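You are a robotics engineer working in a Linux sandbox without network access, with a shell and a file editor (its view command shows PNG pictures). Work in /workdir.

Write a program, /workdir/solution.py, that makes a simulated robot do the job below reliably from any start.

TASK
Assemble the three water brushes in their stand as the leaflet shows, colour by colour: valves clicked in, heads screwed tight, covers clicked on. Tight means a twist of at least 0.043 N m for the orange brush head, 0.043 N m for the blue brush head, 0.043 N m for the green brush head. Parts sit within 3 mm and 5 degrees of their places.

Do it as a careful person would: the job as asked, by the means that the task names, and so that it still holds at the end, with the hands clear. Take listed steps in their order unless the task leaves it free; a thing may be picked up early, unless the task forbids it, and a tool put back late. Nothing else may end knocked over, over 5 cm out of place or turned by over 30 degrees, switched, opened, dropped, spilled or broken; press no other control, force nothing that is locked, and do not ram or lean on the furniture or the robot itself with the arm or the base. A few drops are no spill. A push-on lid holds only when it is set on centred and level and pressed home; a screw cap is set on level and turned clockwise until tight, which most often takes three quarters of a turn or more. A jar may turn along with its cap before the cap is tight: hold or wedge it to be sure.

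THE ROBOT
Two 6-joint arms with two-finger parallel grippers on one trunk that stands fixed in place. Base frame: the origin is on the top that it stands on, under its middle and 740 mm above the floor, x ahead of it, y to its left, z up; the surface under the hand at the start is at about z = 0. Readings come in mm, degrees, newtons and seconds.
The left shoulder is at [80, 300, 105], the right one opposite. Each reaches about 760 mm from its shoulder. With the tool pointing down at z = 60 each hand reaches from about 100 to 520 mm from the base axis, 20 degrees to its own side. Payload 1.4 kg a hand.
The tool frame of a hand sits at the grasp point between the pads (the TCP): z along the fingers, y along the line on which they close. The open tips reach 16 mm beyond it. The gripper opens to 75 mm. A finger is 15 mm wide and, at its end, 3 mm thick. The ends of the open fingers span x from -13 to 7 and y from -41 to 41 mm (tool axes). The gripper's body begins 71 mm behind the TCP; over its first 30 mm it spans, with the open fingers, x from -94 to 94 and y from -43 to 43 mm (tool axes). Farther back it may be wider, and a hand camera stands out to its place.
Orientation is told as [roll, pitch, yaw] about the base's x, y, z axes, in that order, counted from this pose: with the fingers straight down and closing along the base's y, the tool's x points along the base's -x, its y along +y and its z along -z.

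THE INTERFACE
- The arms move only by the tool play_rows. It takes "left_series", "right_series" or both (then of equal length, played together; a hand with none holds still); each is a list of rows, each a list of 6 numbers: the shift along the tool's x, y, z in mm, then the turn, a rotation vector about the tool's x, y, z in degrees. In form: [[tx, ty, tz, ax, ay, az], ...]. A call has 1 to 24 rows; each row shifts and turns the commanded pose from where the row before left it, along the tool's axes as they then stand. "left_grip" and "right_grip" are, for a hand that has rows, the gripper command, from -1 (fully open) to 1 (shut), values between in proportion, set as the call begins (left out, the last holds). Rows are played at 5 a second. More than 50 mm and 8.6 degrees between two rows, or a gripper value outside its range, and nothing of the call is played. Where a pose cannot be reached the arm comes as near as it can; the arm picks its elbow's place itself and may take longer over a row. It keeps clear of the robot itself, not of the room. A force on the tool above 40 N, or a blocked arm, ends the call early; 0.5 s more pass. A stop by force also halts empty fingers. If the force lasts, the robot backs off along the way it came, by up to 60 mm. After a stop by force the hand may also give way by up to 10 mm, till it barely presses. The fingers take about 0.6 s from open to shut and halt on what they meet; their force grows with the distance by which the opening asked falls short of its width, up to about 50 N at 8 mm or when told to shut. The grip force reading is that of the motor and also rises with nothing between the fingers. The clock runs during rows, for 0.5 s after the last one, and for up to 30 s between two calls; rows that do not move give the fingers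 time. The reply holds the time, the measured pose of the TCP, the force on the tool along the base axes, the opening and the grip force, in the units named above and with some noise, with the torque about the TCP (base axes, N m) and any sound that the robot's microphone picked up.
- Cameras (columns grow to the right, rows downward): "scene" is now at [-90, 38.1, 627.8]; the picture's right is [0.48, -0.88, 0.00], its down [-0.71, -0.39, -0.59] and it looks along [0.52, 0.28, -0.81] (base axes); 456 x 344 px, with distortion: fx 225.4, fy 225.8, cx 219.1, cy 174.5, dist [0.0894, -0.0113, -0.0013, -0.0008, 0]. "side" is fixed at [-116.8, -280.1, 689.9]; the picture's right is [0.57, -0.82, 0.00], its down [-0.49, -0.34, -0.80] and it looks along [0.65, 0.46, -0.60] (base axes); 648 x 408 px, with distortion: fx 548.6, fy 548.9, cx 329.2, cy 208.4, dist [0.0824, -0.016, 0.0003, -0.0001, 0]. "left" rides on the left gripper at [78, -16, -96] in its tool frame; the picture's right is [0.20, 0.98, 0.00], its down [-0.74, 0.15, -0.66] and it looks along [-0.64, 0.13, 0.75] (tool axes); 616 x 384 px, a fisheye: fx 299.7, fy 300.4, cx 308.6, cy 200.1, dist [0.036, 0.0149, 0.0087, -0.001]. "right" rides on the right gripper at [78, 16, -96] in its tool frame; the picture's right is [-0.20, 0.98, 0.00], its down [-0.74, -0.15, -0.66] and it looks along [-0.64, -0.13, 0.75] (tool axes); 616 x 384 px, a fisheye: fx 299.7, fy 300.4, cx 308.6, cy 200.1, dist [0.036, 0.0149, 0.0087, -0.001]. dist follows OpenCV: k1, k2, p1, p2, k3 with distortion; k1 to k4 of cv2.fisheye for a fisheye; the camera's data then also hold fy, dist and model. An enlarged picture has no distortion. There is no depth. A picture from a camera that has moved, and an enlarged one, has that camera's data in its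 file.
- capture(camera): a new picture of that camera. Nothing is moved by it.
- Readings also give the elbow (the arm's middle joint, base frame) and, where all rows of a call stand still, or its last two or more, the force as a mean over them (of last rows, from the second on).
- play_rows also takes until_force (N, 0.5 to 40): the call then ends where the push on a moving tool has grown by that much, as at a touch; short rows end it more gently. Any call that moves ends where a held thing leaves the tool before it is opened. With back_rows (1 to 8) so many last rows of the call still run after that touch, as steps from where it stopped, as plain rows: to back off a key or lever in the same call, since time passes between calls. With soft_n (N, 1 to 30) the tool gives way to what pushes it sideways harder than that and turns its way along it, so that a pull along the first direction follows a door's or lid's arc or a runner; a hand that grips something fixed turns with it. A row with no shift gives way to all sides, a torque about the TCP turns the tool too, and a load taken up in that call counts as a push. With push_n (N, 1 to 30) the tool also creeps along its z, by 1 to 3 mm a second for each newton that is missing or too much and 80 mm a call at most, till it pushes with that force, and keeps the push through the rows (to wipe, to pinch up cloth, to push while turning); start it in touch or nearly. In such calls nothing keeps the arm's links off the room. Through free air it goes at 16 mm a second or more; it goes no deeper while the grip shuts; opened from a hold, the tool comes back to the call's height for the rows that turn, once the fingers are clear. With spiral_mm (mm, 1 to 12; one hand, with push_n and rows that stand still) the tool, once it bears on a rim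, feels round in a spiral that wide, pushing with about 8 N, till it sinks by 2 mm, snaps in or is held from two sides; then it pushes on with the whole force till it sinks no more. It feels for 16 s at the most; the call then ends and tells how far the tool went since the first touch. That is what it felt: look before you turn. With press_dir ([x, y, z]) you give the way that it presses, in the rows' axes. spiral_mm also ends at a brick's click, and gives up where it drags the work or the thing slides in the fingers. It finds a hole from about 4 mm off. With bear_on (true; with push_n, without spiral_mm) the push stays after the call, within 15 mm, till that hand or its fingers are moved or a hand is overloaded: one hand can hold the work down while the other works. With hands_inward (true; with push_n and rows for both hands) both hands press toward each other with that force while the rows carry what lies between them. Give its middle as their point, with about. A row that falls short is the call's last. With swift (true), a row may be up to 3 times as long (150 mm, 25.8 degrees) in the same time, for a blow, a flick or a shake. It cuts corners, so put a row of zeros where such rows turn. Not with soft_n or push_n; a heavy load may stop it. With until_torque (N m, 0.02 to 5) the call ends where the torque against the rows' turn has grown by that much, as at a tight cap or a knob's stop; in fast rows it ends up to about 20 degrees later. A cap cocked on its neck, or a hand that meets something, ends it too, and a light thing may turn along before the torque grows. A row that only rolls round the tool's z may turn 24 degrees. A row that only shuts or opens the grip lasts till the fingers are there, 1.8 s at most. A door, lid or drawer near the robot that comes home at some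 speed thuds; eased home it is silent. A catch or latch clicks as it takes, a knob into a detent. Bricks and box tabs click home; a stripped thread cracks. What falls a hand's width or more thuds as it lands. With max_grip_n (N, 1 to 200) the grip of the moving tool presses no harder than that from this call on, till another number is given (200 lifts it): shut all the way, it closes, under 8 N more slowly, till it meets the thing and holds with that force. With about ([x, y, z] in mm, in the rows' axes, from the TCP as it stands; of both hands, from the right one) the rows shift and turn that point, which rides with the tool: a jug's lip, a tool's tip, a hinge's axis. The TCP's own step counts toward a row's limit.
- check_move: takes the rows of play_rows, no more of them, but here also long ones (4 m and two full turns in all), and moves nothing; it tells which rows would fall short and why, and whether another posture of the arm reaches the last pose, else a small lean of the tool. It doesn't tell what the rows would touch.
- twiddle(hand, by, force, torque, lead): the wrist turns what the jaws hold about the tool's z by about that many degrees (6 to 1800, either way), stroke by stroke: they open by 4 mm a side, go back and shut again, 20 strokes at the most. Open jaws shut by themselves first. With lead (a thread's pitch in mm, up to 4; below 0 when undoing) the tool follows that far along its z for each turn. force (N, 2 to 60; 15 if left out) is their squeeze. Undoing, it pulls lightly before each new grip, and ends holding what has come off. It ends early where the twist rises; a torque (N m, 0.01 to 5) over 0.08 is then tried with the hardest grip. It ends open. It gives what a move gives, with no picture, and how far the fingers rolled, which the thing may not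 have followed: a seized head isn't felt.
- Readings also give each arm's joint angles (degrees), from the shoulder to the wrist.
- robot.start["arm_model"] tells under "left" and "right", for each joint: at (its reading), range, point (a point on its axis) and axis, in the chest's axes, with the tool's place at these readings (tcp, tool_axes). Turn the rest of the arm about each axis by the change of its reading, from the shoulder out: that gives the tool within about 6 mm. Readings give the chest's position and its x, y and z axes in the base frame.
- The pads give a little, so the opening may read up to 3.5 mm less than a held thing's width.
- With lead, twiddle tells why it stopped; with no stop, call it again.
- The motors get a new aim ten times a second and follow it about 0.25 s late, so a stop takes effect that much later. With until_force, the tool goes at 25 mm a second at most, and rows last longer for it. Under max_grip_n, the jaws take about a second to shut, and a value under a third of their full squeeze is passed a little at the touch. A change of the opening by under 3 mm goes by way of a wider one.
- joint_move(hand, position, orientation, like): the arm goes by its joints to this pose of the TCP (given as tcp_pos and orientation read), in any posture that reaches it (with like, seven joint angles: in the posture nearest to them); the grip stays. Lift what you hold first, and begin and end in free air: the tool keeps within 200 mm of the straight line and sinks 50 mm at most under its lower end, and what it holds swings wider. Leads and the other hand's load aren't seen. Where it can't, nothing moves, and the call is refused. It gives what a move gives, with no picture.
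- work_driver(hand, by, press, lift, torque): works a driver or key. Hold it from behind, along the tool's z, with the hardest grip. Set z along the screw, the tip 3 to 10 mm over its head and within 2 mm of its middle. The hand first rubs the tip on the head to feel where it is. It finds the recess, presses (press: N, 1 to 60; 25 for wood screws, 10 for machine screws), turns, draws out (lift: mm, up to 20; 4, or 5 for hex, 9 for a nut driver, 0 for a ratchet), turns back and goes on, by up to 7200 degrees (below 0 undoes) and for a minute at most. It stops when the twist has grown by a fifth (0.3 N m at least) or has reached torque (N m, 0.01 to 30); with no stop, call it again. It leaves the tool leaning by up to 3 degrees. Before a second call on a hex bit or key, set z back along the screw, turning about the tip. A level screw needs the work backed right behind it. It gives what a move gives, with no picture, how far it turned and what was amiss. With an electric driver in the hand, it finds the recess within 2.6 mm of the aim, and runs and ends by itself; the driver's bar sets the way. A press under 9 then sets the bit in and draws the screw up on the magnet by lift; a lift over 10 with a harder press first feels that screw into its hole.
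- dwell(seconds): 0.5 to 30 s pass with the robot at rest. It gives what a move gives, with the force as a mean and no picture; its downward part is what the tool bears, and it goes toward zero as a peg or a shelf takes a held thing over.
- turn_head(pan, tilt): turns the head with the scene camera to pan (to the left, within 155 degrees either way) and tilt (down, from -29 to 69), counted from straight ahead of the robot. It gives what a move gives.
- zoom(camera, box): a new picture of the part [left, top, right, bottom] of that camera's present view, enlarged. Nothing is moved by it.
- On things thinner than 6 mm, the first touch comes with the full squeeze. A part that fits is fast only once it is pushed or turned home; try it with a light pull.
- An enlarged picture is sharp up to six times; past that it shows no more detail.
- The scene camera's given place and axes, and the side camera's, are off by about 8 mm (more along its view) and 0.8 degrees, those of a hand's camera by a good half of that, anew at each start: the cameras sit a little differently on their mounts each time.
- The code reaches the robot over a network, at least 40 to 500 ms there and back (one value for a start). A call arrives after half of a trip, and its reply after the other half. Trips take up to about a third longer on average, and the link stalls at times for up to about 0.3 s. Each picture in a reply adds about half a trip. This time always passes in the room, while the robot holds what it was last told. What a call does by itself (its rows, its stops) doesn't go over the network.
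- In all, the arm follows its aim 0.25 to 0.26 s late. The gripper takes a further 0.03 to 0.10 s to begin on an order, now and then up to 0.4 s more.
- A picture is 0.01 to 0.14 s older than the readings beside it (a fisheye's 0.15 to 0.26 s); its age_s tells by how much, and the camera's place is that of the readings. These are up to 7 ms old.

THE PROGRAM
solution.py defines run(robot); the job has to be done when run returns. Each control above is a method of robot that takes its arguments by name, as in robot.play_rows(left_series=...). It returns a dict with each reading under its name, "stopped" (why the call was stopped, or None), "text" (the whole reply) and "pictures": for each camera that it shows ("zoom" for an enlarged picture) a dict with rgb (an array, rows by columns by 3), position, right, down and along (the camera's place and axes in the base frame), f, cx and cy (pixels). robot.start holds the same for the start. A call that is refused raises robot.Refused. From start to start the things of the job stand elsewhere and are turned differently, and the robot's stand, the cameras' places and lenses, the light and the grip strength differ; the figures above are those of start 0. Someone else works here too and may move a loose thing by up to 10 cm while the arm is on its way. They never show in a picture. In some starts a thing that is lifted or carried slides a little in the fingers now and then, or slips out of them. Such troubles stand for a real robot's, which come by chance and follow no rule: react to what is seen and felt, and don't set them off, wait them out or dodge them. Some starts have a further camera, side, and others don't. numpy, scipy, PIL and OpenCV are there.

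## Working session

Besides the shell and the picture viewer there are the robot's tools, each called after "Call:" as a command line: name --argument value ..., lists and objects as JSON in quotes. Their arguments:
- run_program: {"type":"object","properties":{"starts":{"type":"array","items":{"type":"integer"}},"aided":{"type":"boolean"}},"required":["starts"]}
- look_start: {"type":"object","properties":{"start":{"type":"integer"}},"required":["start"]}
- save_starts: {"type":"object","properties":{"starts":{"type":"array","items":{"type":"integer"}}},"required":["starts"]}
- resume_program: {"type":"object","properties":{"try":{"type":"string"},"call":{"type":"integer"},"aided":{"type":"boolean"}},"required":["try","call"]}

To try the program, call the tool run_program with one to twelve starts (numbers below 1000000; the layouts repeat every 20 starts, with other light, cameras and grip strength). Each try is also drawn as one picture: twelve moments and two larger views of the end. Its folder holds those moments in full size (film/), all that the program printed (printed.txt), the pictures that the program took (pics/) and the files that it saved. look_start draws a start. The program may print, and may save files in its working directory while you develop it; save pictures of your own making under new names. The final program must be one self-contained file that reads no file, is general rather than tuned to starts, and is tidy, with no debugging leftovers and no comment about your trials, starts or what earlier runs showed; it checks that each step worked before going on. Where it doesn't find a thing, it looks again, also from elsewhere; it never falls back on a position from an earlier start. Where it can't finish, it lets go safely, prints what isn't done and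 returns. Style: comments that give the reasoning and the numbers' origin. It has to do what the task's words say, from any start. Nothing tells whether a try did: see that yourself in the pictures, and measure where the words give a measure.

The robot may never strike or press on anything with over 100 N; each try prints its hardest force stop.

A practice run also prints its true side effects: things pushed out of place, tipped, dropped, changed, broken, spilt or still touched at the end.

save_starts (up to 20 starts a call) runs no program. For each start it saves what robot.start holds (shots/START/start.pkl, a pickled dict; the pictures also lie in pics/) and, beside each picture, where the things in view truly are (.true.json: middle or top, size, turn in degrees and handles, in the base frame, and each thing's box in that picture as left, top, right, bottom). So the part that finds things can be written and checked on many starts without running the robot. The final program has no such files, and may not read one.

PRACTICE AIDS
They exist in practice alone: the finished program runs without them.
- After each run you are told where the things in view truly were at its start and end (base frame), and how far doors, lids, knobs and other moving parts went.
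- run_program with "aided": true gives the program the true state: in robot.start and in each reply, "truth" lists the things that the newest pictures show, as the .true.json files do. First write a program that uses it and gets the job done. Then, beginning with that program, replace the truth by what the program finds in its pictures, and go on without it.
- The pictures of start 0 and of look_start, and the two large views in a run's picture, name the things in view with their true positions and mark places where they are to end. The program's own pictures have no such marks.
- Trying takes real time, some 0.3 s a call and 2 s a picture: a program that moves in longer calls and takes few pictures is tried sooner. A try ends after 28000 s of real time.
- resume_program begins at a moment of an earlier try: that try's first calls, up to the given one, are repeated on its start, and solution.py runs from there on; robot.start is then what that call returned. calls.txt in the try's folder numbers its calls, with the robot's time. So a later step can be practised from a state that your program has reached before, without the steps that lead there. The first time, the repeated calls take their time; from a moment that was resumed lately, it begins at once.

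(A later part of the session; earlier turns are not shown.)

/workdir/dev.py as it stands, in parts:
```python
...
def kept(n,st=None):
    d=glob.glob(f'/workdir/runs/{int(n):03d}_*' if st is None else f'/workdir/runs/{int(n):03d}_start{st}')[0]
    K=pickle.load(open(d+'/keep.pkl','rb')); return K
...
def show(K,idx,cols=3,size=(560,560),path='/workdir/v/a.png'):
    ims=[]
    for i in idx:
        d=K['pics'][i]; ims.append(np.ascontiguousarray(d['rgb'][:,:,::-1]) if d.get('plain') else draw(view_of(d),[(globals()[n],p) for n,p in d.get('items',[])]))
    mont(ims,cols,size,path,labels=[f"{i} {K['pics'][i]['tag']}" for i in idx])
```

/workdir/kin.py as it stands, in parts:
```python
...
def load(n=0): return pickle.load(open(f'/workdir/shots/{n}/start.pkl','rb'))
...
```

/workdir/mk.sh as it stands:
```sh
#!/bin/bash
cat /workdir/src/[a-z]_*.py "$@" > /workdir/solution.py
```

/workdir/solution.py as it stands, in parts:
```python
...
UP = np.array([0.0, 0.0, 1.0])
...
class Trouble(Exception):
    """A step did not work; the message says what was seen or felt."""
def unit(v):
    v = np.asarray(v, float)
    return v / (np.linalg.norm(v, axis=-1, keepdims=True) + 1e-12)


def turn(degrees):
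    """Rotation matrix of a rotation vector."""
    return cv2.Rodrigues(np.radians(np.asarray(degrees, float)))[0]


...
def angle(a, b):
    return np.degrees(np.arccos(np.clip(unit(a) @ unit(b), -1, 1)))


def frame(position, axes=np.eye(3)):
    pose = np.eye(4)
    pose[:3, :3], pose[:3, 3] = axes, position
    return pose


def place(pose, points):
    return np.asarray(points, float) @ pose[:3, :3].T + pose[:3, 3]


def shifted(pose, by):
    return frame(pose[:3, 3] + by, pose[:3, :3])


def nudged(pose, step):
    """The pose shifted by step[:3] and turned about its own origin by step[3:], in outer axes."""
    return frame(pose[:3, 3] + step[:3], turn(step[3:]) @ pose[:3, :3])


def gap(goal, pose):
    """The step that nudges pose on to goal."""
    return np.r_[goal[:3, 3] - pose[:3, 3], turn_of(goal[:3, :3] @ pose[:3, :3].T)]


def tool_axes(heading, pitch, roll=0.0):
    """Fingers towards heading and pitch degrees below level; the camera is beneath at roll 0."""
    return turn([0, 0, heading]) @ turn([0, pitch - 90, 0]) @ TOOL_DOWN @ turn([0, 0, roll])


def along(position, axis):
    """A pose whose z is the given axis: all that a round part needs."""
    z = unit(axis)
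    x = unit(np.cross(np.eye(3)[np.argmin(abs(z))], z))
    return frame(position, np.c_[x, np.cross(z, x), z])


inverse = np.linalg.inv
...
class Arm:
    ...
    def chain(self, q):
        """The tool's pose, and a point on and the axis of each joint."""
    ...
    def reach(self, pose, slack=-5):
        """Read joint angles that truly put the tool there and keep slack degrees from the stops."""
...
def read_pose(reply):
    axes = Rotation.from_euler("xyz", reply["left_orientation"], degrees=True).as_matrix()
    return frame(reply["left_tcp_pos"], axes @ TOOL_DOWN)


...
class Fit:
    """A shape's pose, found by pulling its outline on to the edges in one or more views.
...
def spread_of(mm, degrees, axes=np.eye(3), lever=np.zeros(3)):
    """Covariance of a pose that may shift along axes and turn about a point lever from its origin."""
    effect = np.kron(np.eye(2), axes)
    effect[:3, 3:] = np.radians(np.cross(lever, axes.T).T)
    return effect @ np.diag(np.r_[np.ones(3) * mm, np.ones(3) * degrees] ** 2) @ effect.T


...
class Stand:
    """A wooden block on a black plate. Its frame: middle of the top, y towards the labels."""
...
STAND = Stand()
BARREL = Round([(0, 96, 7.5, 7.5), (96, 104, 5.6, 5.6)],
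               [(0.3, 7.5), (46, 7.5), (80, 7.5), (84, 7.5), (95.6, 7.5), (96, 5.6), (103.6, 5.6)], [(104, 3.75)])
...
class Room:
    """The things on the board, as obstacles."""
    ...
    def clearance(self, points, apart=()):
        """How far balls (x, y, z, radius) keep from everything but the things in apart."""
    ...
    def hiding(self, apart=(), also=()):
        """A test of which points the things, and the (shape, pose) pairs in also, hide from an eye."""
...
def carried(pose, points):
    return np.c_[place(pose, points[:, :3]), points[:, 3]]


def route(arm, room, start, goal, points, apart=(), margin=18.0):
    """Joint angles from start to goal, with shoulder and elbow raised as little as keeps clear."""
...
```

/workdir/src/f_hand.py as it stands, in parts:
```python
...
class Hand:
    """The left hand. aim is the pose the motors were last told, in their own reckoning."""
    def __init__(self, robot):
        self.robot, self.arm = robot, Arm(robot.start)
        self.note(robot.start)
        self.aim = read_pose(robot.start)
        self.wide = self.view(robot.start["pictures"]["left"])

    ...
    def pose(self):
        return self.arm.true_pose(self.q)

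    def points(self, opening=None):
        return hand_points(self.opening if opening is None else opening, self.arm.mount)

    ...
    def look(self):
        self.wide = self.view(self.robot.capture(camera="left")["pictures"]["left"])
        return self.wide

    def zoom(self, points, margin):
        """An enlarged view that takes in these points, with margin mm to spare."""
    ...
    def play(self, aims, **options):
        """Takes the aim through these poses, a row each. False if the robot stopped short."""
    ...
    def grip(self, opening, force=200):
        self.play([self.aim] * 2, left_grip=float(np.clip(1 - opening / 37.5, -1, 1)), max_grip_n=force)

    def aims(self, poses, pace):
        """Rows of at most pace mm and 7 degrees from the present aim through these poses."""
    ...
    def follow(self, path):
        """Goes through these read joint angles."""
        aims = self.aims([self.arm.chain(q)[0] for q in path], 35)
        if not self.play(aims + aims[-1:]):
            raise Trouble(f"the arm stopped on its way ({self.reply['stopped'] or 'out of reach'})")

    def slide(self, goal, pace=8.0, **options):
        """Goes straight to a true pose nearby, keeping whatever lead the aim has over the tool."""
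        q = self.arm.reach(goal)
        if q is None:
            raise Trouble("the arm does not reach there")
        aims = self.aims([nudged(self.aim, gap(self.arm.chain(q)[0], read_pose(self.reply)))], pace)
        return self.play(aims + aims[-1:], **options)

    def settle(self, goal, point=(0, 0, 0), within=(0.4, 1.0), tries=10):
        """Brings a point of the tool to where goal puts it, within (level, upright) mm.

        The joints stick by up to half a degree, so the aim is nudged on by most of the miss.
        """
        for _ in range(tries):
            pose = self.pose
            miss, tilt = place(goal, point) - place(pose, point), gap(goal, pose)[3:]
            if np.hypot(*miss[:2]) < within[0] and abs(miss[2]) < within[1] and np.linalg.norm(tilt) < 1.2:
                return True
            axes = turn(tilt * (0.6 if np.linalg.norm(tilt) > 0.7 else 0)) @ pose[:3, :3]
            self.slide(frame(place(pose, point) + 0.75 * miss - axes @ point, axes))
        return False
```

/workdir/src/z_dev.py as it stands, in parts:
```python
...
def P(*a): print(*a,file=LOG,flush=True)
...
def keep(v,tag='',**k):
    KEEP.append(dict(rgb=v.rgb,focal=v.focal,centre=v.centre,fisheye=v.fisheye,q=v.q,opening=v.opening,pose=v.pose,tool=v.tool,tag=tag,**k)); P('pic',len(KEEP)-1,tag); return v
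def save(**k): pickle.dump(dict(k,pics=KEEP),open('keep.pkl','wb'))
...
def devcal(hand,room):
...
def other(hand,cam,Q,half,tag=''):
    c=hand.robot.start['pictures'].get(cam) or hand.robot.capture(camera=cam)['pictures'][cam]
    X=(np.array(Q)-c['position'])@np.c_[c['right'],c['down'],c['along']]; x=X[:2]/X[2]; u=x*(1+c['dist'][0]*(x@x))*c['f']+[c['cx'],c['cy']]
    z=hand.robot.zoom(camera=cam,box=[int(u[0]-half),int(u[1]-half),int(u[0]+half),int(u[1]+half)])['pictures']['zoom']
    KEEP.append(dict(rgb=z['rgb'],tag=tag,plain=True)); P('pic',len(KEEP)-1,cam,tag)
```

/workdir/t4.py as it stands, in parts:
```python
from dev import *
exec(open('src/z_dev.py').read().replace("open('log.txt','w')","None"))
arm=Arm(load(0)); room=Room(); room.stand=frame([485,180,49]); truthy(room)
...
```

```bash
cd /workdir && python -c "
from dev import *
for st in (0,1):
    D=pickle.load(open(f'runs/016_start{st}/D.pkl','rb')); print('start',st)
    for tag in dict.fromkeys(d['tag'] for d in D):
        if tag=='up': continue
        X=[d for d in D if d['tag']==tag]
        if ' j' in tag:
            j=int(tag.split()[1][1]); print(tag,'q',np.array([d['q'][j]-X[0]['qa'][j] for d in X]),'\n      lead',np.array([d['qa'][j]-d['q'][j] for d in X]))
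        else:
            E=np.array([d['pose'][:3,3]-d['aim'][:3,3] for d in X]); print(tag,'mean',E.mean(0),'sd',E.std(0),'z',E[:,2],'sdq',np.std([d['q']-d['qa'] for d in X],0))
"
```

```text
start 0
far fast mean [-0.73  0.32 -5.28] sd [0.44 0.65 1.07] z [-4.8  -5.07 -4.25 -5.12 -6.48 -4.06 -7.21] sdq [0.07 0.15 0.23 0.14 0.07 0.06]
far lin2 mean [ 0.67 -0.15 -3.56] sd [0.56 0.84 0.74] z [-3.51 -4.84 -2.33 -3.63 -4.09 -3.55 -2.98] sdq [0.09 0.38 0.77 0.46 0.12 0.14]
far lin1 mean [ 2.28 -0.39 -1.71] sd [0.55 1.07 0.9 ] z [-3.05 -0.84 -2.28 -0.15 -2.07 -2.13 -1.43] sdq [0.11 0.3  0.6  0.36 0.1  0.09]
far exp mean [ 2.81  0.08 -1.84] sd [0.31 0.64 0.46] z [-0.9  -1.43 -2.25 -1.98 -1.98 -2.16 -2.21] sdq [0.08 0.19 0.32 0.22 0.11 0.1 ]
far lin.3 mean [3.44 0.24 0.97] sd [0.59 0.46 2.29] z [ 1.36 -2.7   3.54 -1.62  4.04  1.41  0.77] sdq [0.06 0.31 0.71 0.43 0.05 0.05]
far short mean [4.19 0.55 4.46] sd [0.55 0.51 4.15] z [ 3.57 10.23  0.12  2.17  7.5   8.9  -1.3 ] sdq [0.07 0.29 0.32 0.17 0.1  0.08]
far j1 n1 q [2.53 2.37 2.32 2.43 2.77 2.68 2.68 2.85 2.77 2.82 2.76 2.93 2.98 2.92 2.71 2.55] 
      lead [-2.53 -2.27 -2.12 -2.13 -2.37 -2.18 -2.08 -2.15 -2.17 -2.32 -2.36 -2.63 -2.78 -2.82 -2.71 -2.65]
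far j1 n6 q [2.68 2.45 2.36 2.45 2.58 2.94 2.99 3.26 3.5  3.33 3.33 3.42 3.39 3.24 3.44 2.58] 
      lead [-2.68 -2.35 -2.16 -2.15 -2.18 -2.44 -2.39 -2.56 -2.9  -2.83 -2.93 -3.12 -3.19 -3.14 -3.44 -2.68]
far j2 n1 q [-4.73 -4.45 -4.14 -4.45 -4.71 -4.65 -5.03 -4.64 -4.64 -4.82 -5.48 -5.27 -5.27 -4.96 -5.43 -5.71] 
      lead [4.73 4.55 4.34 4.75 5.11 5.15 5.63 5.34 5.24 5.32 5.88 5.57 5.47 5.06 5.43 5.61]
far j2 n6 q [-5.09 -5.31 -4.63 -5.11 -4.77 -3.79 -4.49 -4.53 -5.58 -4.72 -4.69 -6.08 -4.85 -4.81 -5.83 -6.12] 
      lead [5.09 5.41 4.83 5.41 5.17 4.29 5.09 5.23 6.18 5.22 5.09 6.38 5.05 4.91 5.83 6.02]
mid fast mean [4.46 1.03 1.83] sd [0.17 0.33 0.52] z [2.96 2.2  1.66 1.53 1.44 1.58 1.44] sdq [0.05 0.07 0.14 0.12 0.05 0.07]
mid lin2 mean [3.68 1.24 3.8 ] sd [0.47 0.43 0.37] z [3.34 4.08 4.26 3.81 3.15 3.95 3.99] sdq [0.07 0.12 0.17 0.07 0.06 0.09]
mid lin1 mean [4.16 0.98 1.81] sd [0.57 0.41 0.84] z [2.51 2.84 2.26 1.42 1.4  2.11 0.13] sdq [0.06 0.12 0.2  0.18 0.05 0.09]
mid exp mean [5.18 0.44 0.26] sd [0.11 0.4  0.5 ] z [-0.04  0.94  1.05 -0.04 -0.36  0.3  -0.06] sdq [0.07 0.07 0.13 0.11 0.09 0.11]
mid lin.3 mean [ 5.84  0.42 -1.4 ] sd [0.58 0.37 1.71] z [ 0.16  0.06 -0.9   0.47 -2.9  -2.28 -4.44] sdq [0.05 0.16 0.45 0.39 0.06 0.09]
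mid short mean [ 6.61 -0.24 -2.29] sd [0.5  0.3  1.04] z [-1.47 -2.28 -1.11 -2.3  -4.   -3.57 -1.31] sdq [0.05 0.22 0.13 0.08 0.06 0.09]
mid j1 n1 q [1.51 1.6  1.54 1.59 1.55 1.7  1.58 1.76 1.77 1.77 1.8  1.83 1.7  1.72 1.81 1.82] 
      lead [-1.51 -1.5  -1.34 -1.29 -1.15 -1.2  -0.98 -1.06 -1.17 -1.27 -1.4  -1.53 -1.5  -1.62 -1.81 -1.92]
mid j1 n6 q [1.85 1.72 1.72 1.73 1.8  2.58 2.48 2.49 2.52 2.52 2.55 2.5  1.93 1.9  1.91 1.62] 
      lead [-1.85 -1.62 -1.52 -1.43 -1.4  -2.08 -1.88 -1.79 -1.92 -2.02 -2.15 -2.2  -1.73 -1.8  -1.91 -1.72]
mid j2 n1 q [-1.36 -1.33 -1.21 -1.24 -0.99 -1.29 -1.12 -0.83 -0.77 -1.02 -1.06 -1.54 -1.91 -1.91 -2.01 -2.1 ] 
      lead [1.36 1.43 1.41 1.54 1.39 1.79 1.72 1.53 1.37 1.52 1.46 1.84 2.11 2.01 2.01 2.  ]
mid j2 n6 q [-2.1  -1.76 -1.34 -1.05 -0.48 -0.84 -0.79 -0.5  -0.49 -0.77 -0.84 -1.22 -1.46 -1.74 -1.53 -1.83] 
      lead [2.1  1.86 1.54 1.35 0.88 1.34 1.39 1.2  1.09 1.27 1.24 1.52 1.66 1.84 1.53 1.73]
start 1
far fast mean [-1.42  1.08 -8.2 ] sd [0.32 0.64 0.92] z [-7.7  -8.47 -6.45 -8.42 -8.38 -9.76 -8.21] sdq [0.06 0.2  0.35 0.18 0.04 0.05]
far lin2 mean [ 0.75  0.43 -3.75] sd [0.98 0.61 1.07] z [-5.21 -4.24 -4.13 -4.33 -3.79 -2.85 -1.68] sdq [0.09 0.39 0.91 0.5  0.12 0.12]
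far lin1 mean [ 2.    0.11 -3.12] sd [0.68 0.34 0.89] z [-3.15 -3.84 -2.78 -2.25 -1.67 -4.43 -3.73] sdq [0.04 0.34 0.61 0.29 0.09 0.07]
far exp mean [ 2.55  0.59 -2.46] sd [0.48 0.51 0.83] z [-3.8  -2.43 -1.65 -1.48 -2.68 -1.76 -3.41] sdq [0.06 0.28 0.55 0.3  0.09 0.09]
far lin.3 mean [3.88 0.34 1.63] sd [0.61 0.38 2.57] z [ 2.76 -0.7   6.04 -1.32  4.04  1.31 -0.73] sdq [0.04 0.33 0.6  0.38 0.06 0.06]
far short mean [4.22 0.57 2.9 ] sd [0.62 0.51 3.83] z [ 5.57  4.63 -1.08 -1.83  9.6   3.5  -0.1 ] sdq [0.06 0.31 0.42 0.24 0.1  0.1 ]
far j1 n1 q [2.33 2.3  2.48 2.57 2.74 2.79 2.83 2.87 2.9  2.72 2.84 2.85 2.93 2.92 2.77 2.77] 
      lead [-2.33 -2.2  -2.28 -2.27 -2.34 -2.29 -2.23 -2.17 -2.3  -2.22 -2.44 -2.55 -2.73 -2.82 -2.77 -2.87]
far j1 n6 q [2.72 2.8  2.7  2.61 2.76 2.84 2.74 2.96 2.87 2.91 3.14 3.27 3.26 3.   2.7  2.46] 
      lead [-2.72 -2.7  -2.5  -2.31 -2.36 -2.34 -2.14 -2.26 -2.27 -2.41 -2.74 -2.97 -3.06 -2.9  -2.7  -2.56]
far j2 n1 q [-4.35 -4.22 -3.59 -4.3  -4.3  -4.52 -4.96 -4.2  -4.48 -4.37 -4.71 -5.76 -4.46 -5.17 -5.41 -5.1 ] 
      lead [4.35 4.32 3.79 4.6  4.7  5.02 5.56 4.9  5.08 4.87 5.11 6.06 4.66 5.27 5.41 5.  ]
far j2 n6 q [-5.36 -5.22 -4.11 -3.53 -4.98 -4.43 -4.06 -4.14 -3.72 -4.5  -4.62 -5.76 -3.78 -4.93 -5.59 -5.73] 
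      lead [5.36 5.32 4.31 3.83 5.38 4.93 4.66 4.84 4.32 5.   5.02 6.06 3.98 5.03 5.59 5.63]
mid fast mean [4.16 0.8  1.67] sd [0.51 0.48 0.75] z [3.36 1.7  0.86 1.53 1.74 1.38 1.14] sdq [0.05 0.16 0.21 0.1  0.03 0.05]
mid lin2 mean [3.13 0.75 3.45] sd [0.46 0.74 0.57] z [2.94 3.08 3.06 3.91 4.55 2.95 3.69] sdq [0.12 0.04 0.09 0.11 0.06 0.11]
mid lin1 mean [4.1  0.82 1.58] sd [0.48 0.67 0.92] z [3.21 2.34 2.06 1.22 0.8  1.11 0.33] sdq [0.09 0.15 0.14 0.14 0.06 0.1 ]
mid exp mean [ 4.87  0.21 -0.19] sd [0.46 0.73 0.6 ] z [ 0.66 -0.36 -0.35  0.56 -0.96 -0.9   0.04] sdq [0.11 0.15 0.27 0.17 0.08 0.11]
mid lin.3 mean [ 5.56 -0.12 -2.05] sd [0.67 0.31 1.26] z [-1.14 -1.04  0.   -2.13 -3.1  -3.48 -3.44] sdq [0.07 0.07 0.34 0.37 0.07 0.07]
mid short mean [ 6.43 -0.53 -2.86] sd [0.38 0.3  1.45] z [-2.27 -1.58 -2.21 -1.9  -5.3  -4.97 -1.81] sdq [0.04 0.14 0.15 0.1  0.05 0.07]
mid j1 n1 q [1.83 1.85 1.8  1.92 1.87 1.88 1.84 1.93 1.9  1.95 1.93 1.95 1.82 1.85 1.81 1.38] 
      lead [-1.83 -1.75 -1.6  -1.62 -1.47 -1.38 -1.24 -1.23 -1.3  -1.45 -1.53 -1.65 -1.62 -1.75 -1.81 -1.48]
mid j1 n6 q [1.42 1.5  1.5  1.46 2.04 2.13 2.13 2.21 2.1  2.1  2.15 2.15 2.23 2.13 2.17 1.7 ] 
      lead [-1.42 -1.4  -1.3  -1.16 -1.64 -1.63 -1.53 -1.51 -1.5  -1.6  -1.75 -1.85 -2.03 -2.03 -2.17 -1.8 ]
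mid j2 n1 q [-1.25 -1.2  -1.34 -1.15 -0.72 -0.51 -1.04 -0.92 -1.3  -1.15 -1.41 -1.41 -0.79 -1.   -1.04 -1.61] 
      lead [1.25 1.3  1.54 1.45 1.12 1.01 1.64 1.62 1.9  1.65 1.81 1.71 0.99 1.1  1.04 1.51]
mid j2 n6 q [-1.38 -1.25 -1.19 -0.28 -0.36 -0.42 -0.38 -0.24 -0.26 -0.69 -0.76 -0.73 -1.09 -1.04 -1.62 -1.52] 
      lead [1.38 1.35 1.39 0.58 0.76 0.92 0.98 0.94 0.86 1.19 1.16 1.03 1.29 1.14 1.62 1.42]
```

```bash
cd /workdir && head -30 runs/014_start0/calls.txt | cut -c1-200; ls runs/014_start0; python -c "
from dev import *
s=load(0); print(s.keys()); print(s['text'][:1500])"
```

```text
1 0.1 s zoom
2 0.5 s zoom
3 3.6 s play_rows
4 3.8 s capture
5 9.6 s play_rows
6 9.8 s capture
7 16.0 s play_rows
8 19.9 s play_rows
9 20.1 s capture
10 26.1 s play_rows
11 28.0 s play_rows
12 28.2 s capture
13 34.3 s play_rows
14 39.8 s play_rows
15 41.5 s play_rows
16 41.7 s capture
17 47.6 s play_rows
18 49.9 s play_rows
19 50.1 s capture
20 56.2 s play_rows
21 58.1 s play_rows
22 58.3 s capture
23 64.4 s play_rows
24 69.1 s play_rows
25 69.3 s capture
26 71.2 s play_rows
27 76.8 s play_rows
28 79.5 s play_rows
29 79.7 s zoom
30 81.3 s play_rows
calls.txt
film
film.png
keep.pkl
log.txt
pics
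printed.txt
solution.py
dict_keys(['stopped', 'text', 'time_s', 'left_tcp_pos', 'left_orientation', 'left_contact_force', 'left_wrist_torque', 'left_opening', 'left_gripper_force', 'left_joint angles', 'left_elbow', 'right_tcp_pos', 'right_orientation', 'right_contact_force', 'right_wrist_torque', 'right_opening', 'right_gripper_force', 'right_joint angles', 'right_elbow', 'chest position', 'chest axes', 'head pan, tilt', 'pictures', 'arm_model'])
time_s: 0.0
left_tcp_pos: [397.9, 296.1, 112.4]
left_orientation: [-0.3, 0.9, 0.0]
left_contact_force: [-0.4, 0.1, 0.7]
left_wrist_torque: [0.0, 0.02, -0.03]
left_opening: 74.9
left_gripper_force: 0.0
left_joint angles: [0.4, 25.5, 0.0, 76.2, 79.2, 89.6, 0.4]
left_elbow: [193.9, 298.9, 343.0]
right_tcp_pos: [398.9, -296.8, 118.7]
right_orientation: [0.4, 1.5, 0.8]
right_contact_force: [0.5, 0.0, 0.3]
right_wrist_torque: [0.0, 0.0, 0.02]
right_opening: 74.9
right_gripper_force: 0.1
right_joint angles: [0.4, 26.5, 0.0, 73.6, 81.5, 89.6, -0.3]
right_elbow: [198.1, -298.8, 341.0]
chest position: [-0.0, 0.1, 105.1]
chest axes: [[1.0, 0.0, 0.0], [0.0, 1.0, 0.0], [0.0, 0.0, 1.0]]
head pan, tilt: [28.6, 53.7]
```

```bash
cd /workdir && python - <<'EOF'
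s=open('src/f_hand.py').read()
i=s.index('    def settle(')
s=s[:i]+'''    def arrive(self, goal, point=(0, 0, 0), within=(0.5, 1.0), tries=6, run_up=15 * UP):
        """Brings a point of the tool to where goal puts it, within (level, upright) mm.

        Small steps make the joints stick and jump by millimetres, but a run-up that eases out
        ends alike each time, to about 0.5 mm. So the run-up is repeated with a better aim.
        """
        q = self.arm.reach(goal)
        if q is None:
            raise Trouble("the arm does not reach there")
        for attempt in range(tries):
            aim = nudged(self.arm.chain(q)[0], self.lead)
            rise = self.aims([shifted(aim, run_up)], 6)
            if not self.play(rise + rise[-1:] * 2 + [shifted(aim, run_up * left) for left in EASE]):
                raise Trouble(f"the arm stopped on its way ({self.reply['stopped'] or 'out of reach'})")
            self.lead += (0.6 if attempt else 0.9) * (gap(aim, read_pose(self.reply)) - self.lead)
            miss = place(goal, point) - place(self.pose, point)
            if np.hypot(*miss[:2]) < within[0] and abs(miss[2]) < within[1]:
                return True
        return False


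EASE = np.array([11, 7.8, 5.4, 3.6, 2.4, 1.5, 0.9, 0.5, 0.25, 0.1, 0]) / 15  # share of a run-up left after each row

'''
s=s.replace("        self.aim = read_pose(robot.start)\n","        self.aim, self.lead = read_pose(robot.start), np.zeros(6)\n")
open('src/f_hand.py','w').write(s)
s=open('src/z_dev.py').read()
s+='''
import base64,copy
CK={}; RESUME=None
class Counted:
    def __init__(s,r): s.r=r; s.n=0; s.start=r.start; s.Refused=r.Refused
    def __getattr__(s,k):
        def f(**a):
            s.n+=1; return getattr(s.r,k)(**a)
        return f
def checkpoint(name,hand,room,**k):
    hand.look(); st=dict(hand.robot.start); st['pictures']={c:dict(p,rgb=p['rgb'] if c=='left' else None) for c,p in st['pictures'].items()}
    CK[name]=copy.deepcopy(dict(n=hand.robot.n,start=st,arm=hand.arm.__dict__,hand={a:b for a,b in hand.__dict__.items() if a not in('robot','arm','wide')},stand=room.stand,
        things={key:{a:b for a,b in t.__dict__.items() if a!='shape'} for key,t in room.things.items()},k=k))
    for p in CK[name]['hand']['reply'].get('pictures',{}).values(): p['rgb']=None
    pickle.dump(CK,open('ckpt.pkl','wb')); P('CHECKPOINT',name,hand.robot.n)
def begin(robot):
    robot=Counted(robot); room=Room()
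    if RESUME is None: return Hand(robot),room,None
    c=pickle.loads(base64.b64decode(RESUME)); robot.start=c['start']; robot.n=c['n']; hand=Hand(robot); hand.arm.__dict__.update(c['arm']); hand.__dict__.update(c['hand']); room.stand=c['stand']
    for key,d in c['things'].items(): room.things[key].__dict__.update(d)
    return hand,room,c['k']
'''
open('src/z_dev.py','w').write(s)
EOF
cat > res.sh <<'EOF'
#!/bin/bash
# res.sh rundir name exp.py...
d=$1; n=$2; shift 2
cat /workdir/src/[a-z]_*.py "$@" > /workdir/solution.py
python - <<PY
import pickle,base64
c=pickle.load(open('/workdir/runs/$d/ckpt.pkl','rb'))['$n']
open('/workdir/solution.py','a').write('\nRESUME=%r\n'%base64.b64encode(pickle.dumps(c)))
print('call',c['n'])
PY
EOF
chmod +x res.sh
cat > e1.py <<'EOF'
CORNER=np.array([7.,0,16])
def travel(hand,room,pose,extra=None,apart=()):
    q=hand.arm.reach(pose,1)
    if q is None: raise Trouble('unreachable')
    pts=hand.points() if extra is None else np.vstack([hand.points(),extra])
    hand.follow(route(hand.arm,room,hand.q,q,pts,apart))
def barrel_grasp(t,yaw,pitch):
    ax=-t.pose[:3,2]; R=tool_axes(np.degrees(np.arctan2(ax[1],ax[0]))+yaw,pitch)
    return frame(place(t.pose,[0,0,91.5])-6.5*UP-R@CORNER,R)
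def see_lying(hand,room,t,reach=6):
    v=hand.zoom(place(t.pose,[[0,0,104],[0,0,0]]),14)
    f=Fit([v],BARREL,t.pose,spread_of([3,3,1.5],[.4,.4,2],lever=t.pose[:3,2]*90),reach,room.hiding([t]))
    keep(v,f'lying {f.support:.2f}',items=[('BARREL',f.pose)]); P('lying',f.support,gap(f.pose,t.pose),place(f.pose,[0,0,91.5])); t.pose=f.pose
def pick_barrel(hand,room,t):
    arm=hand.arm; best=None
    for yaw in sorted(range(-30,31,2),key=abs):
        for pitch in range(50,33,-1):
            G=barrel_grasp(t,yaw,pitch); H=shifted(G,[0,0,27]); qs=[arm.reach(x,3) for x in (G,H)]
            if all(q is not None and q[2]>27 for q in qs):
                c=room.clearance(carried(G,hand.points(30)),[t])
                if c>3: best=(yaw,pitch,c)
                break
        if best: break
    P('plan',best); yaw,pitch,_=best
    hand.grip(28)
    travel(hand,room,shifted(barrel_grasp(t,yaw,pitch),[0,0,27])); see_lying(hand,room,t)
    hand.arrive(shifted(barrel_grasp(t,yaw,pitch),[0,0,12]),CORNER,(1.5,2)); see_lying(hand,room,t,3)
    P('arrived',hand.arrive(barrel_grasp(t,yaw,pitch),CORNER,(1,1))); see_lying(hand,room,t,3)
    hand.grip(0,10 if yaw else 200); keep(hand.zoom(place(t.pose,[[0,0,104],[0,0,0]]),14),'shut')
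    hold=inverse(hand.pose)@t.pose
    hand.slide(shifted(hand.pose,[-3,0,18]),4); hand.grip(0); hand.slide(shifted(hand.pose,[-15,0,15]))
    R=tool_axes(0,pitch); hold=along(CORNER+R.T@[91.5,0,6.5],R.T@[-1,0,0]); return hold
def see_held(hand,room,t,hold,v=None,reach=3):
    T=hand.pose; pose=T@hold
    v=v or hand.zoom(place(pose,[[0,0,0],[0,0,t.shape.length]]),14); T=v.tool; pose=T@hold
    f=Fit([v],t.shape,pose,spread_of([1.5,.4,1.5],[1,4,1],T[:3,:3],place(T,CORNER)-pose[:3,3]),reach)
    new=inverse(T)@f.pose; P('held',f.support,f.seen,gap(new,hold),np.sqrt(np.diag(f.spread))); return new,v,f
def over(room,k,hold,h,R):
    a=R@hold[:3,2]; w=np.cross(a,UP); R=turn(unit(w)*angle(a,UP))@R
    return frame(place(room.stand,Stand.HOLES[k])+h*UP-R@hold[:3,3],R)
def barrel_over(hand,room,t,k):
    hold=pick_barrel(hand,room,t); t.pose=None
    hold,v,f=see_held(hand,room,t,hold); keep(v,'held',items=[('BARREL',f.pose)])
    R=tool_axes(-80,45,180)
    extra=np.c_[place(hold,[[0,0,z] for z in range(6,100,10)]),np.full(10,8)]
    travel(hand,room,over(room,k,hold,25,R),extra); keep(hand.look(),'wide')
    for h in (10,4,4,4,4,4):
        hole=place(room.stand,Stand.HOLES[k])
        v=hand.zoom(np.array([hole+[-60,0,0],hole+[60,0,0]]),10)
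        hold,v,f=see_held(hand,room,t,hold,v)
        g=Fit([v],STAND,room.stand,spread_of([1.5,1.5,1],.25),4,room.hiding(also=[(BARREL,f.pose)])); room.stand=g.pose
        keep(v,f'over {f.support:.2f} {g.support:.2f}',items=[('BARREL',f.pose),('STAND',g.pose)])
        miss=f.pose[:3,3]-place(g.pose,Stand.HOLES[k]); P('miss',miss,angle(f.pose[:3,2],g.pose[:3,2]))
        if np.hypot(*miss[:2])<.6 and miss[2]<5.5: break
        hand.arrive(over(room,k,hold,h,R),hold[:3,3],(.5,1.5),3)
    return hold
EOF
cat > x1.py <<'EOF'
def run(robot):
    hand,room,K=begin(robot); arm=hand.arm
    try:
        devcal(hand,room); checkpoint('cal',hand,room)
        t=room.things['blue','barrel']; k=1
        hold=barrel_over(hand,room,t,k); checkpoint('over',hand,room,hold=hold)
        other(hand,'side',[485,180,70],50,'over')
        for i in range(8):
            hand.slide(shifted(hand.pose,[0,0,-3 if i<3 else -6]),2); P('bottom',place(inverse(room.stand),place(hand.pose,hold[:3,3])))
            if i in(2,7): other(hand,'side',[485,180,70],50,'down'); keep(hand.zoom(place(hand.pose@hold,[[0,0,0],[0,0,104]]),14),'down')
    finally: save()
EOF
./mk.sh e1.py x1.py
```

```text
(no output)
```

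Call:
run_program --starts '[0]'

```text
start 0: the program ran to its end; ended at 188 s after 80 calls; force stops 0; side effects: brushes barrel blue is still touched; picture: runs/017_start0/film.png
truly, at the start (base frame, mm): orange brush barrel middle [721.0, 189.0, 22.0], turned 90.0 degrees; blue brush barrel middle [721.0, 129.0, 22.0], turned 90.0 degrees; green brush barrel middle [721.0, 249.0, 22.0], turned 90.0 degrees; orange brush valve middle [335.0, 130.0, 22.0], turned 180.0 degrees; orange brush head middle [270.0, 250.0, 39.0], turned 180.0 degrees; orange bristle cover middle [205.0, 190.0, 33.0], turned 180.0 degrees; blue brush valve middle [335.0, 250.0, 22.0], turned 180.0 degrees; blue brush head middle [270.0, 190.0, 40.0], turned 180.0 degrees; blue bristle cover middle [205.0, 130.0, 33.0], turned 180.0 degrees; green brush valve middle [335.0, 190.0, 22.0], turned 180.0 degrees; green brush head middle [270.0, 130.0, 42.0], turned 180.0 degrees; green bristle cover middle [205.0, 250.0, 33.0], turned 180.0 degrees; water brush stand middle [485.0, 180.0, 29.0], turned 180.0 degrees; brush project board middle [485.0, 160.0, 12.0], turned 180.0 degrees; water brush leaflet middle [538.0, -149.0, 133.0], turned 178.0 degrees
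truly, at the end (base frame, mm): orange brush barrel middle [700.0, 194.0, 23.0], turned -90.0 degrees; blue brush barrel middle [484.0, 176.0, 101.0], turned -85.0 degrees; green brush barrel middle [699.0, 253.0, 22.0], turned 90.0 degrees; orange brush valve middle [314.0, 133.0, 22.0], turned -180.0 degrees; orange brush head middle [248.0, 253.0, 39.0], turned -180.0 degrees; orange bristle cover middle [184.0, 193.0, 33.0], turned -180.0 degrees; blue brush valve middle [314.0, 253.0, 22.0], turned -180.0 degrees; blue brush head middle [249.0, 193.0, 40.0], turned -180.0 degrees; blue bristle cover middle [184.0, 133.0, 33.0], turned -180.0 degrees; green brush valve middle [314.0, 193.0, 22.0], turned -180.0 degrees; green brush head middle [249.0, 133.0, 42.0], turned -180.0 degrees; green bristle cover middle [184.0, 253.0, 33.0], turned -180.0 degrees; water brush stand middle [464.0, 183.0, 29.0], turned -180.0 degrees; brush project board middle [464.0, 163.0, 12.0], turned -180.0 degrees; water brush leaflet middle [538.0, -149.0, 133.0], turned 178.0 degrees
```

```bash
cd /workdir && sed -n '/CHECKPOINT cal/,$p' runs/017_start0/log.txt | cut -c1-220; python -c "
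from dev import *
K=kept(17); n=len(K['pics']); show(K,range(8,n),5,(400,400))"
```

```text
CHECKPOINT cal 26
plan (0, 46, np.float64(6.5))
   . 72.0  [424.14 185.4  118.19] lead [-0.3 -0.3 -1.4] F [-0.5, 0.0, 0.8] [0.01, 0.02, -0.03] g 28.1 0.0 
   . 77.6  [639.22 139.21 140.23] lead [ 0.  -1.9 -2.7] F [-0.1, -0.3, 0.1] [0.0, 0.06, 0.01] g 28.1 0.0 
   . 80.3  [671.88 131.09  56.22] lead [ 0.1 -0.3 -1. ] F [-8.0, 3.2, -1.1] [-0.03, -0.06, -0.02] g 28.1 0.0 
pic 8 lying 0.83
lying 0.8266932270916335 [ 0.23 -0.72  1.81  0.   -0.16  0.13] [678.27 129.84  19.98]
   . 84.2  [671.95 131.27  38.04] lead [ 0.2 -1.5  3.8] F [1.7, -0.8, -0.3] [0.02, 0.03, -0.04] g 28.1 0.0 
   . 88.3  [671.87 129.97  39.42] lead [ 0.5 -1.5  5.9] F [1.3, -0.2, 0.9] [0.01, 0.02, -0.02] g 28.1 0.0 
   . 92.3  [672.41 129.16  41.7 ] lead [ 0.1 -0.8  5.1] F [1.9, -0.1, 0.1] [0.0, 0.01, 0.02] g 28.1 0.0 
pic 9 lying 0.76
lying 0.7564870259481038 [-0.1  -0.28  0.45  0.   -0.11 -0.02] [678.16 129.6   20.25]
   . 96.3  [671.33 129.72  29.77] lead [ 1.  -1.2  5.4] F [1.7, -0.3, -0.2] [0.04, 0.05, -0.01] g 28.1 0.0 
arrived True
pic 10 lying 0.76
lying 0.7603143418467584 [-0.7   0.71 -0.05 -0.    0.03  0.07] [677.47 130.19  20.25]
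   . 98.2  [671.22 130.13  29.58] lead [ 1.1 -1.6  5.6] F [-1.5, 0.2, -0.7] [-0.05, -0.07, -0.01] g 23.6 50.1 
pic 11 shut
   . 100.4  [671.04 130.22  30.9 ] lead [-1.9 -1.6 22.2] F [0.2, 0.6, -5.4] [0.03, -0.07, -0.06] g 23.6 50.7 
   . 101.5  [671.04 130.22  30.8 ] lead [-1.9 -1.6 22.3] F [-0.7, 1.1, -5.5] [-0.02, -0.13, -0.04] g 23.6 50.1 
   . 103.0  [658.71 131.78  32.1 ] lead [-4.7 -3.1 36. ] F [8.6, -1.6, -5.9] [0.03, 0.0, 0.0] g 23.6 50.2 
held 0.6294642857142857 448 [-1.84 -1.   -1.03 -0.13 -0.79  0.41] [0.15 0.05 0.07 0.97 0.05 0.03]
pic 12 held
   . 109.2  [532.49 172.64 173.8 ] lead [-1.5  1.7  4.3] F [7.2, 0.7, 1.6] [0.04, -0.01, -0.06] g 13.7 50.3 
   . 112.1  [479.1  190.62 169.92] lead [ 0.1 -0.2 -1.5] F [0.7, 0.1, 0.1] [0.06, 0.03, -0.01] g 13.7 49.8 
pic 13 wide
held 0.6111111111111112 234 [-2.55 -1.4   2.14 -0.25 -1.04  0.58] [0.18 0.34 0.65 0.21 0.1  0.97]
pic 14 over 0.61 0.56
miss [ 3.81 -2.83 22.8 ] 1.4920467712008745
   . 116.6  [477.68 194.66 162.31] lead [ 0.5 -0.8 -0.2] F [0.6, 0.3, -0.3] [0.0, 0.02, 0.0] g 13.7 50.2 
   . 120.3  [477.37 194.55 158.88] lead [ 0.4 -0.4 -1.6] F [0.5, -0.8, 0.5] [0.0, 0.03, -0.03] g 13.7 50.1 
   . 124.2  [476.76 194.45 157.91] lead [ 0.9 -0.  -1.8] F [-0.5, 0.3, -0.3] [0.02, 0.0, -0.01] g 13.7 50.0 
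held 0.6829268292682927 205 [-2.06 -1.97 -2.75  0.68 -1.84  0.86] [0.2  0.4  0.62 0.24 0.12 0.99]
pic 15 over 0.68 0.49
miss [3.74 2.58 9.56] 2.1535080055998623
   . 128.4  [475.89 193.93 151.98] lead [ 0.7  0.7 -1.5] F [0.3, -0.1, -0.1] [0.02, 0.03, 0.0] g 13.7 49.8 
   . 132.3  [475.79 195.31 151.67] lead [ 0.8  0.1 -1.3] F [-0.2, 0.9, 0.1] [-0.01, 0.02, 0.02] g 13.7 50.2 
   . 136.2  [476.2  195.21 150.59] lead [ 0.5 -0.1 -0.1] F [1.0, 0.6, 0.0] [0.05, 0.03, -0.04] g 13.7 50.0 
held 0.751219512195122 205 [ 0.17  0.66  0.23 -0.28  0.2  -0.3 ] [0.18 0.37 0.72 0.23 0.11 0.97]
pic 16 over 0.75 0.63
miss [ 0.7  -0.11  4.  ] 0.4438557646065326
   . 140.6  [475.87 193.92 146.87] lead [0.7 0.3 3. ] F [-0.3, 1.0, 0.1] [0.01, 0.03, -0.02] g 13.7 49.9 
   . 144.7  [475.8  194.32 151.66] lead [0.9 0.1 1.4] F [0.3, -0.5, 0.0] [0.01, 0.03, 0.01] g 13.7 49.7 
   . 148.7  [476.4  193.82 152.81] lead [ 0.5  0.5 -0.5] F [0.4, 0.2, -0.1] [0.02, 0.01, -0.01] g 13.7 49.8 
held 0.6470588235294118 204 [-1.26 -0.31 -0.12  0.26 -0.64  0.17] [0.21 0.44 0.8  0.26 0.12 0.98]
pic 17 over 0.65 0.59
miss [1.77 0.73 6.02] 0.5395969788550649
   . 153.1  [475.69 192.92 149.62] lead [0.9 0.8 1.2] F [-0.1, -0.6, -0.8] [0.03, -0.01, 0.01] g 13.7 50.1 
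held 0.6443298969072165 194 [-1.38 -1.58 -1.94  0.43 -1.28  0.68] [0.22 0.44 0.76 0.26 0.13 0.99]
pic 18 over 0.64 0.60
miss [2.99 2.47 3.22] 1.7753526281804026
   . 157.5  [475.05 193.11 150.55] lead [1.2 0.5 0.7] F [4.2, 1.9, 1.4] [0.03, 0.08, -0.03] g 13.7 49.8 
   . 161.4  [475.56 192.61 149.57] lead [1.1 0.8 1.2] F [1.1, -0.3, 0.2] [-0.04, 0.02, 0.02] g 13.7 50.0 
held 0.6296296296296297 189 [ 0.41 -0.12 -0.2   0.05  0.14  0.05] [0.26 0.53 0.91 0.3  0.14 0.97]
pic 19 over 0.63 0.61
miss [ 0.99 -2.48  3.81] 0.2620918232238096
   . 165.8  [475.77 193.11 150.79] lead [ 1.3  1.5 -0.1] F [-0.1, -0.3, 0.2] [-0.01, 0.04, -0.02] g 13.7 49.7 
   . 169.7  [475.55 193.1  147.28] lead [1.6 2.3 2.4] F [0.9, -0.4, 0.9] [0.01, 0.0, -0.01] g 13.7 49.9 
   . 173.7  [476.17 193.8  149.97] lead [1.2 2.1 1.2] F [0.4, 0.7, 0.2] [0.02, 0.0, 0.0] g 13.7 49.9 
CHECKPOINT over 67
pic 20 side over
   . 175.6  [475.84 193.8  146.37] lead [1.5 2.1 1.7] F [-0.1, -0.3, 0.6] [-0.03, 0.05, 0.01] g 13.7 50.4 
bottom [ 0.09 -0.2   0.68]
   . 176.8  [476.03 193.69 144.46] lead [1.3 2.2 0.6] F [0.4, 0.2, 1.4] [0.04, 0.02, 0.0] g 13.7 49.6 
bottom [ 0.65 -0.39 -1.22]
   . 178.2  [476.24 193.49 144.25] lead [ 1.1  2.4 -2.2] F [0.0, 0.5, 2.0] [0.1, 0.03, 0.0] g 13.7 50.1 
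bottom [ 1.05 -0.9  -1.38]
pic 21 side down
pic 22 down
   . 180.5  [476.48 193.28 143.74] lead [ 0.9  2.6 -7.8] F [0.7, 0.8, 3.1] [0.06, 0.07, 0.01] g 13.7 49.9 
bottom [ 1.91 -2.58 -1.7 ]
   . 182.2  [476.02 192.96 143.15] lead [  1.4   2.9 -13.2] F [-4.2, -0.2, 3.1] [0.08, 0.04, -0.01] g 13.7 50.1 
bottom [ 1.65 -4.66 -2.05]
   . 183.9  [476.16 193.05 142.85] lead [  1.3   2.8 -19. ] F [-0.3, 0.8, 5.7] [0.04, 0.14, -0.02] g 13.7 50.0 
bottom [ 2.37 -5.86 -2.14]
   . 185.6  [476.4  193.53 142.05] lead [  1.2   2.3 -24.2] F [-0.4, 1.3, 6.2] [0.06, 0.16, 0.04] g 13.7 50.1 
bottom [ 3.29 -7.01 -2.64]
   . 187.3  [476.33 192.63 141.14] lead [  1.3   3.2 -29.3] F [-1.3, 0.6, 6.1] [0.03, 0.12, -0.02] g 13.7 50.0 
bottom [ 3.94 -9.16 -3.29]
pic 23 side down
pic 24 down
```

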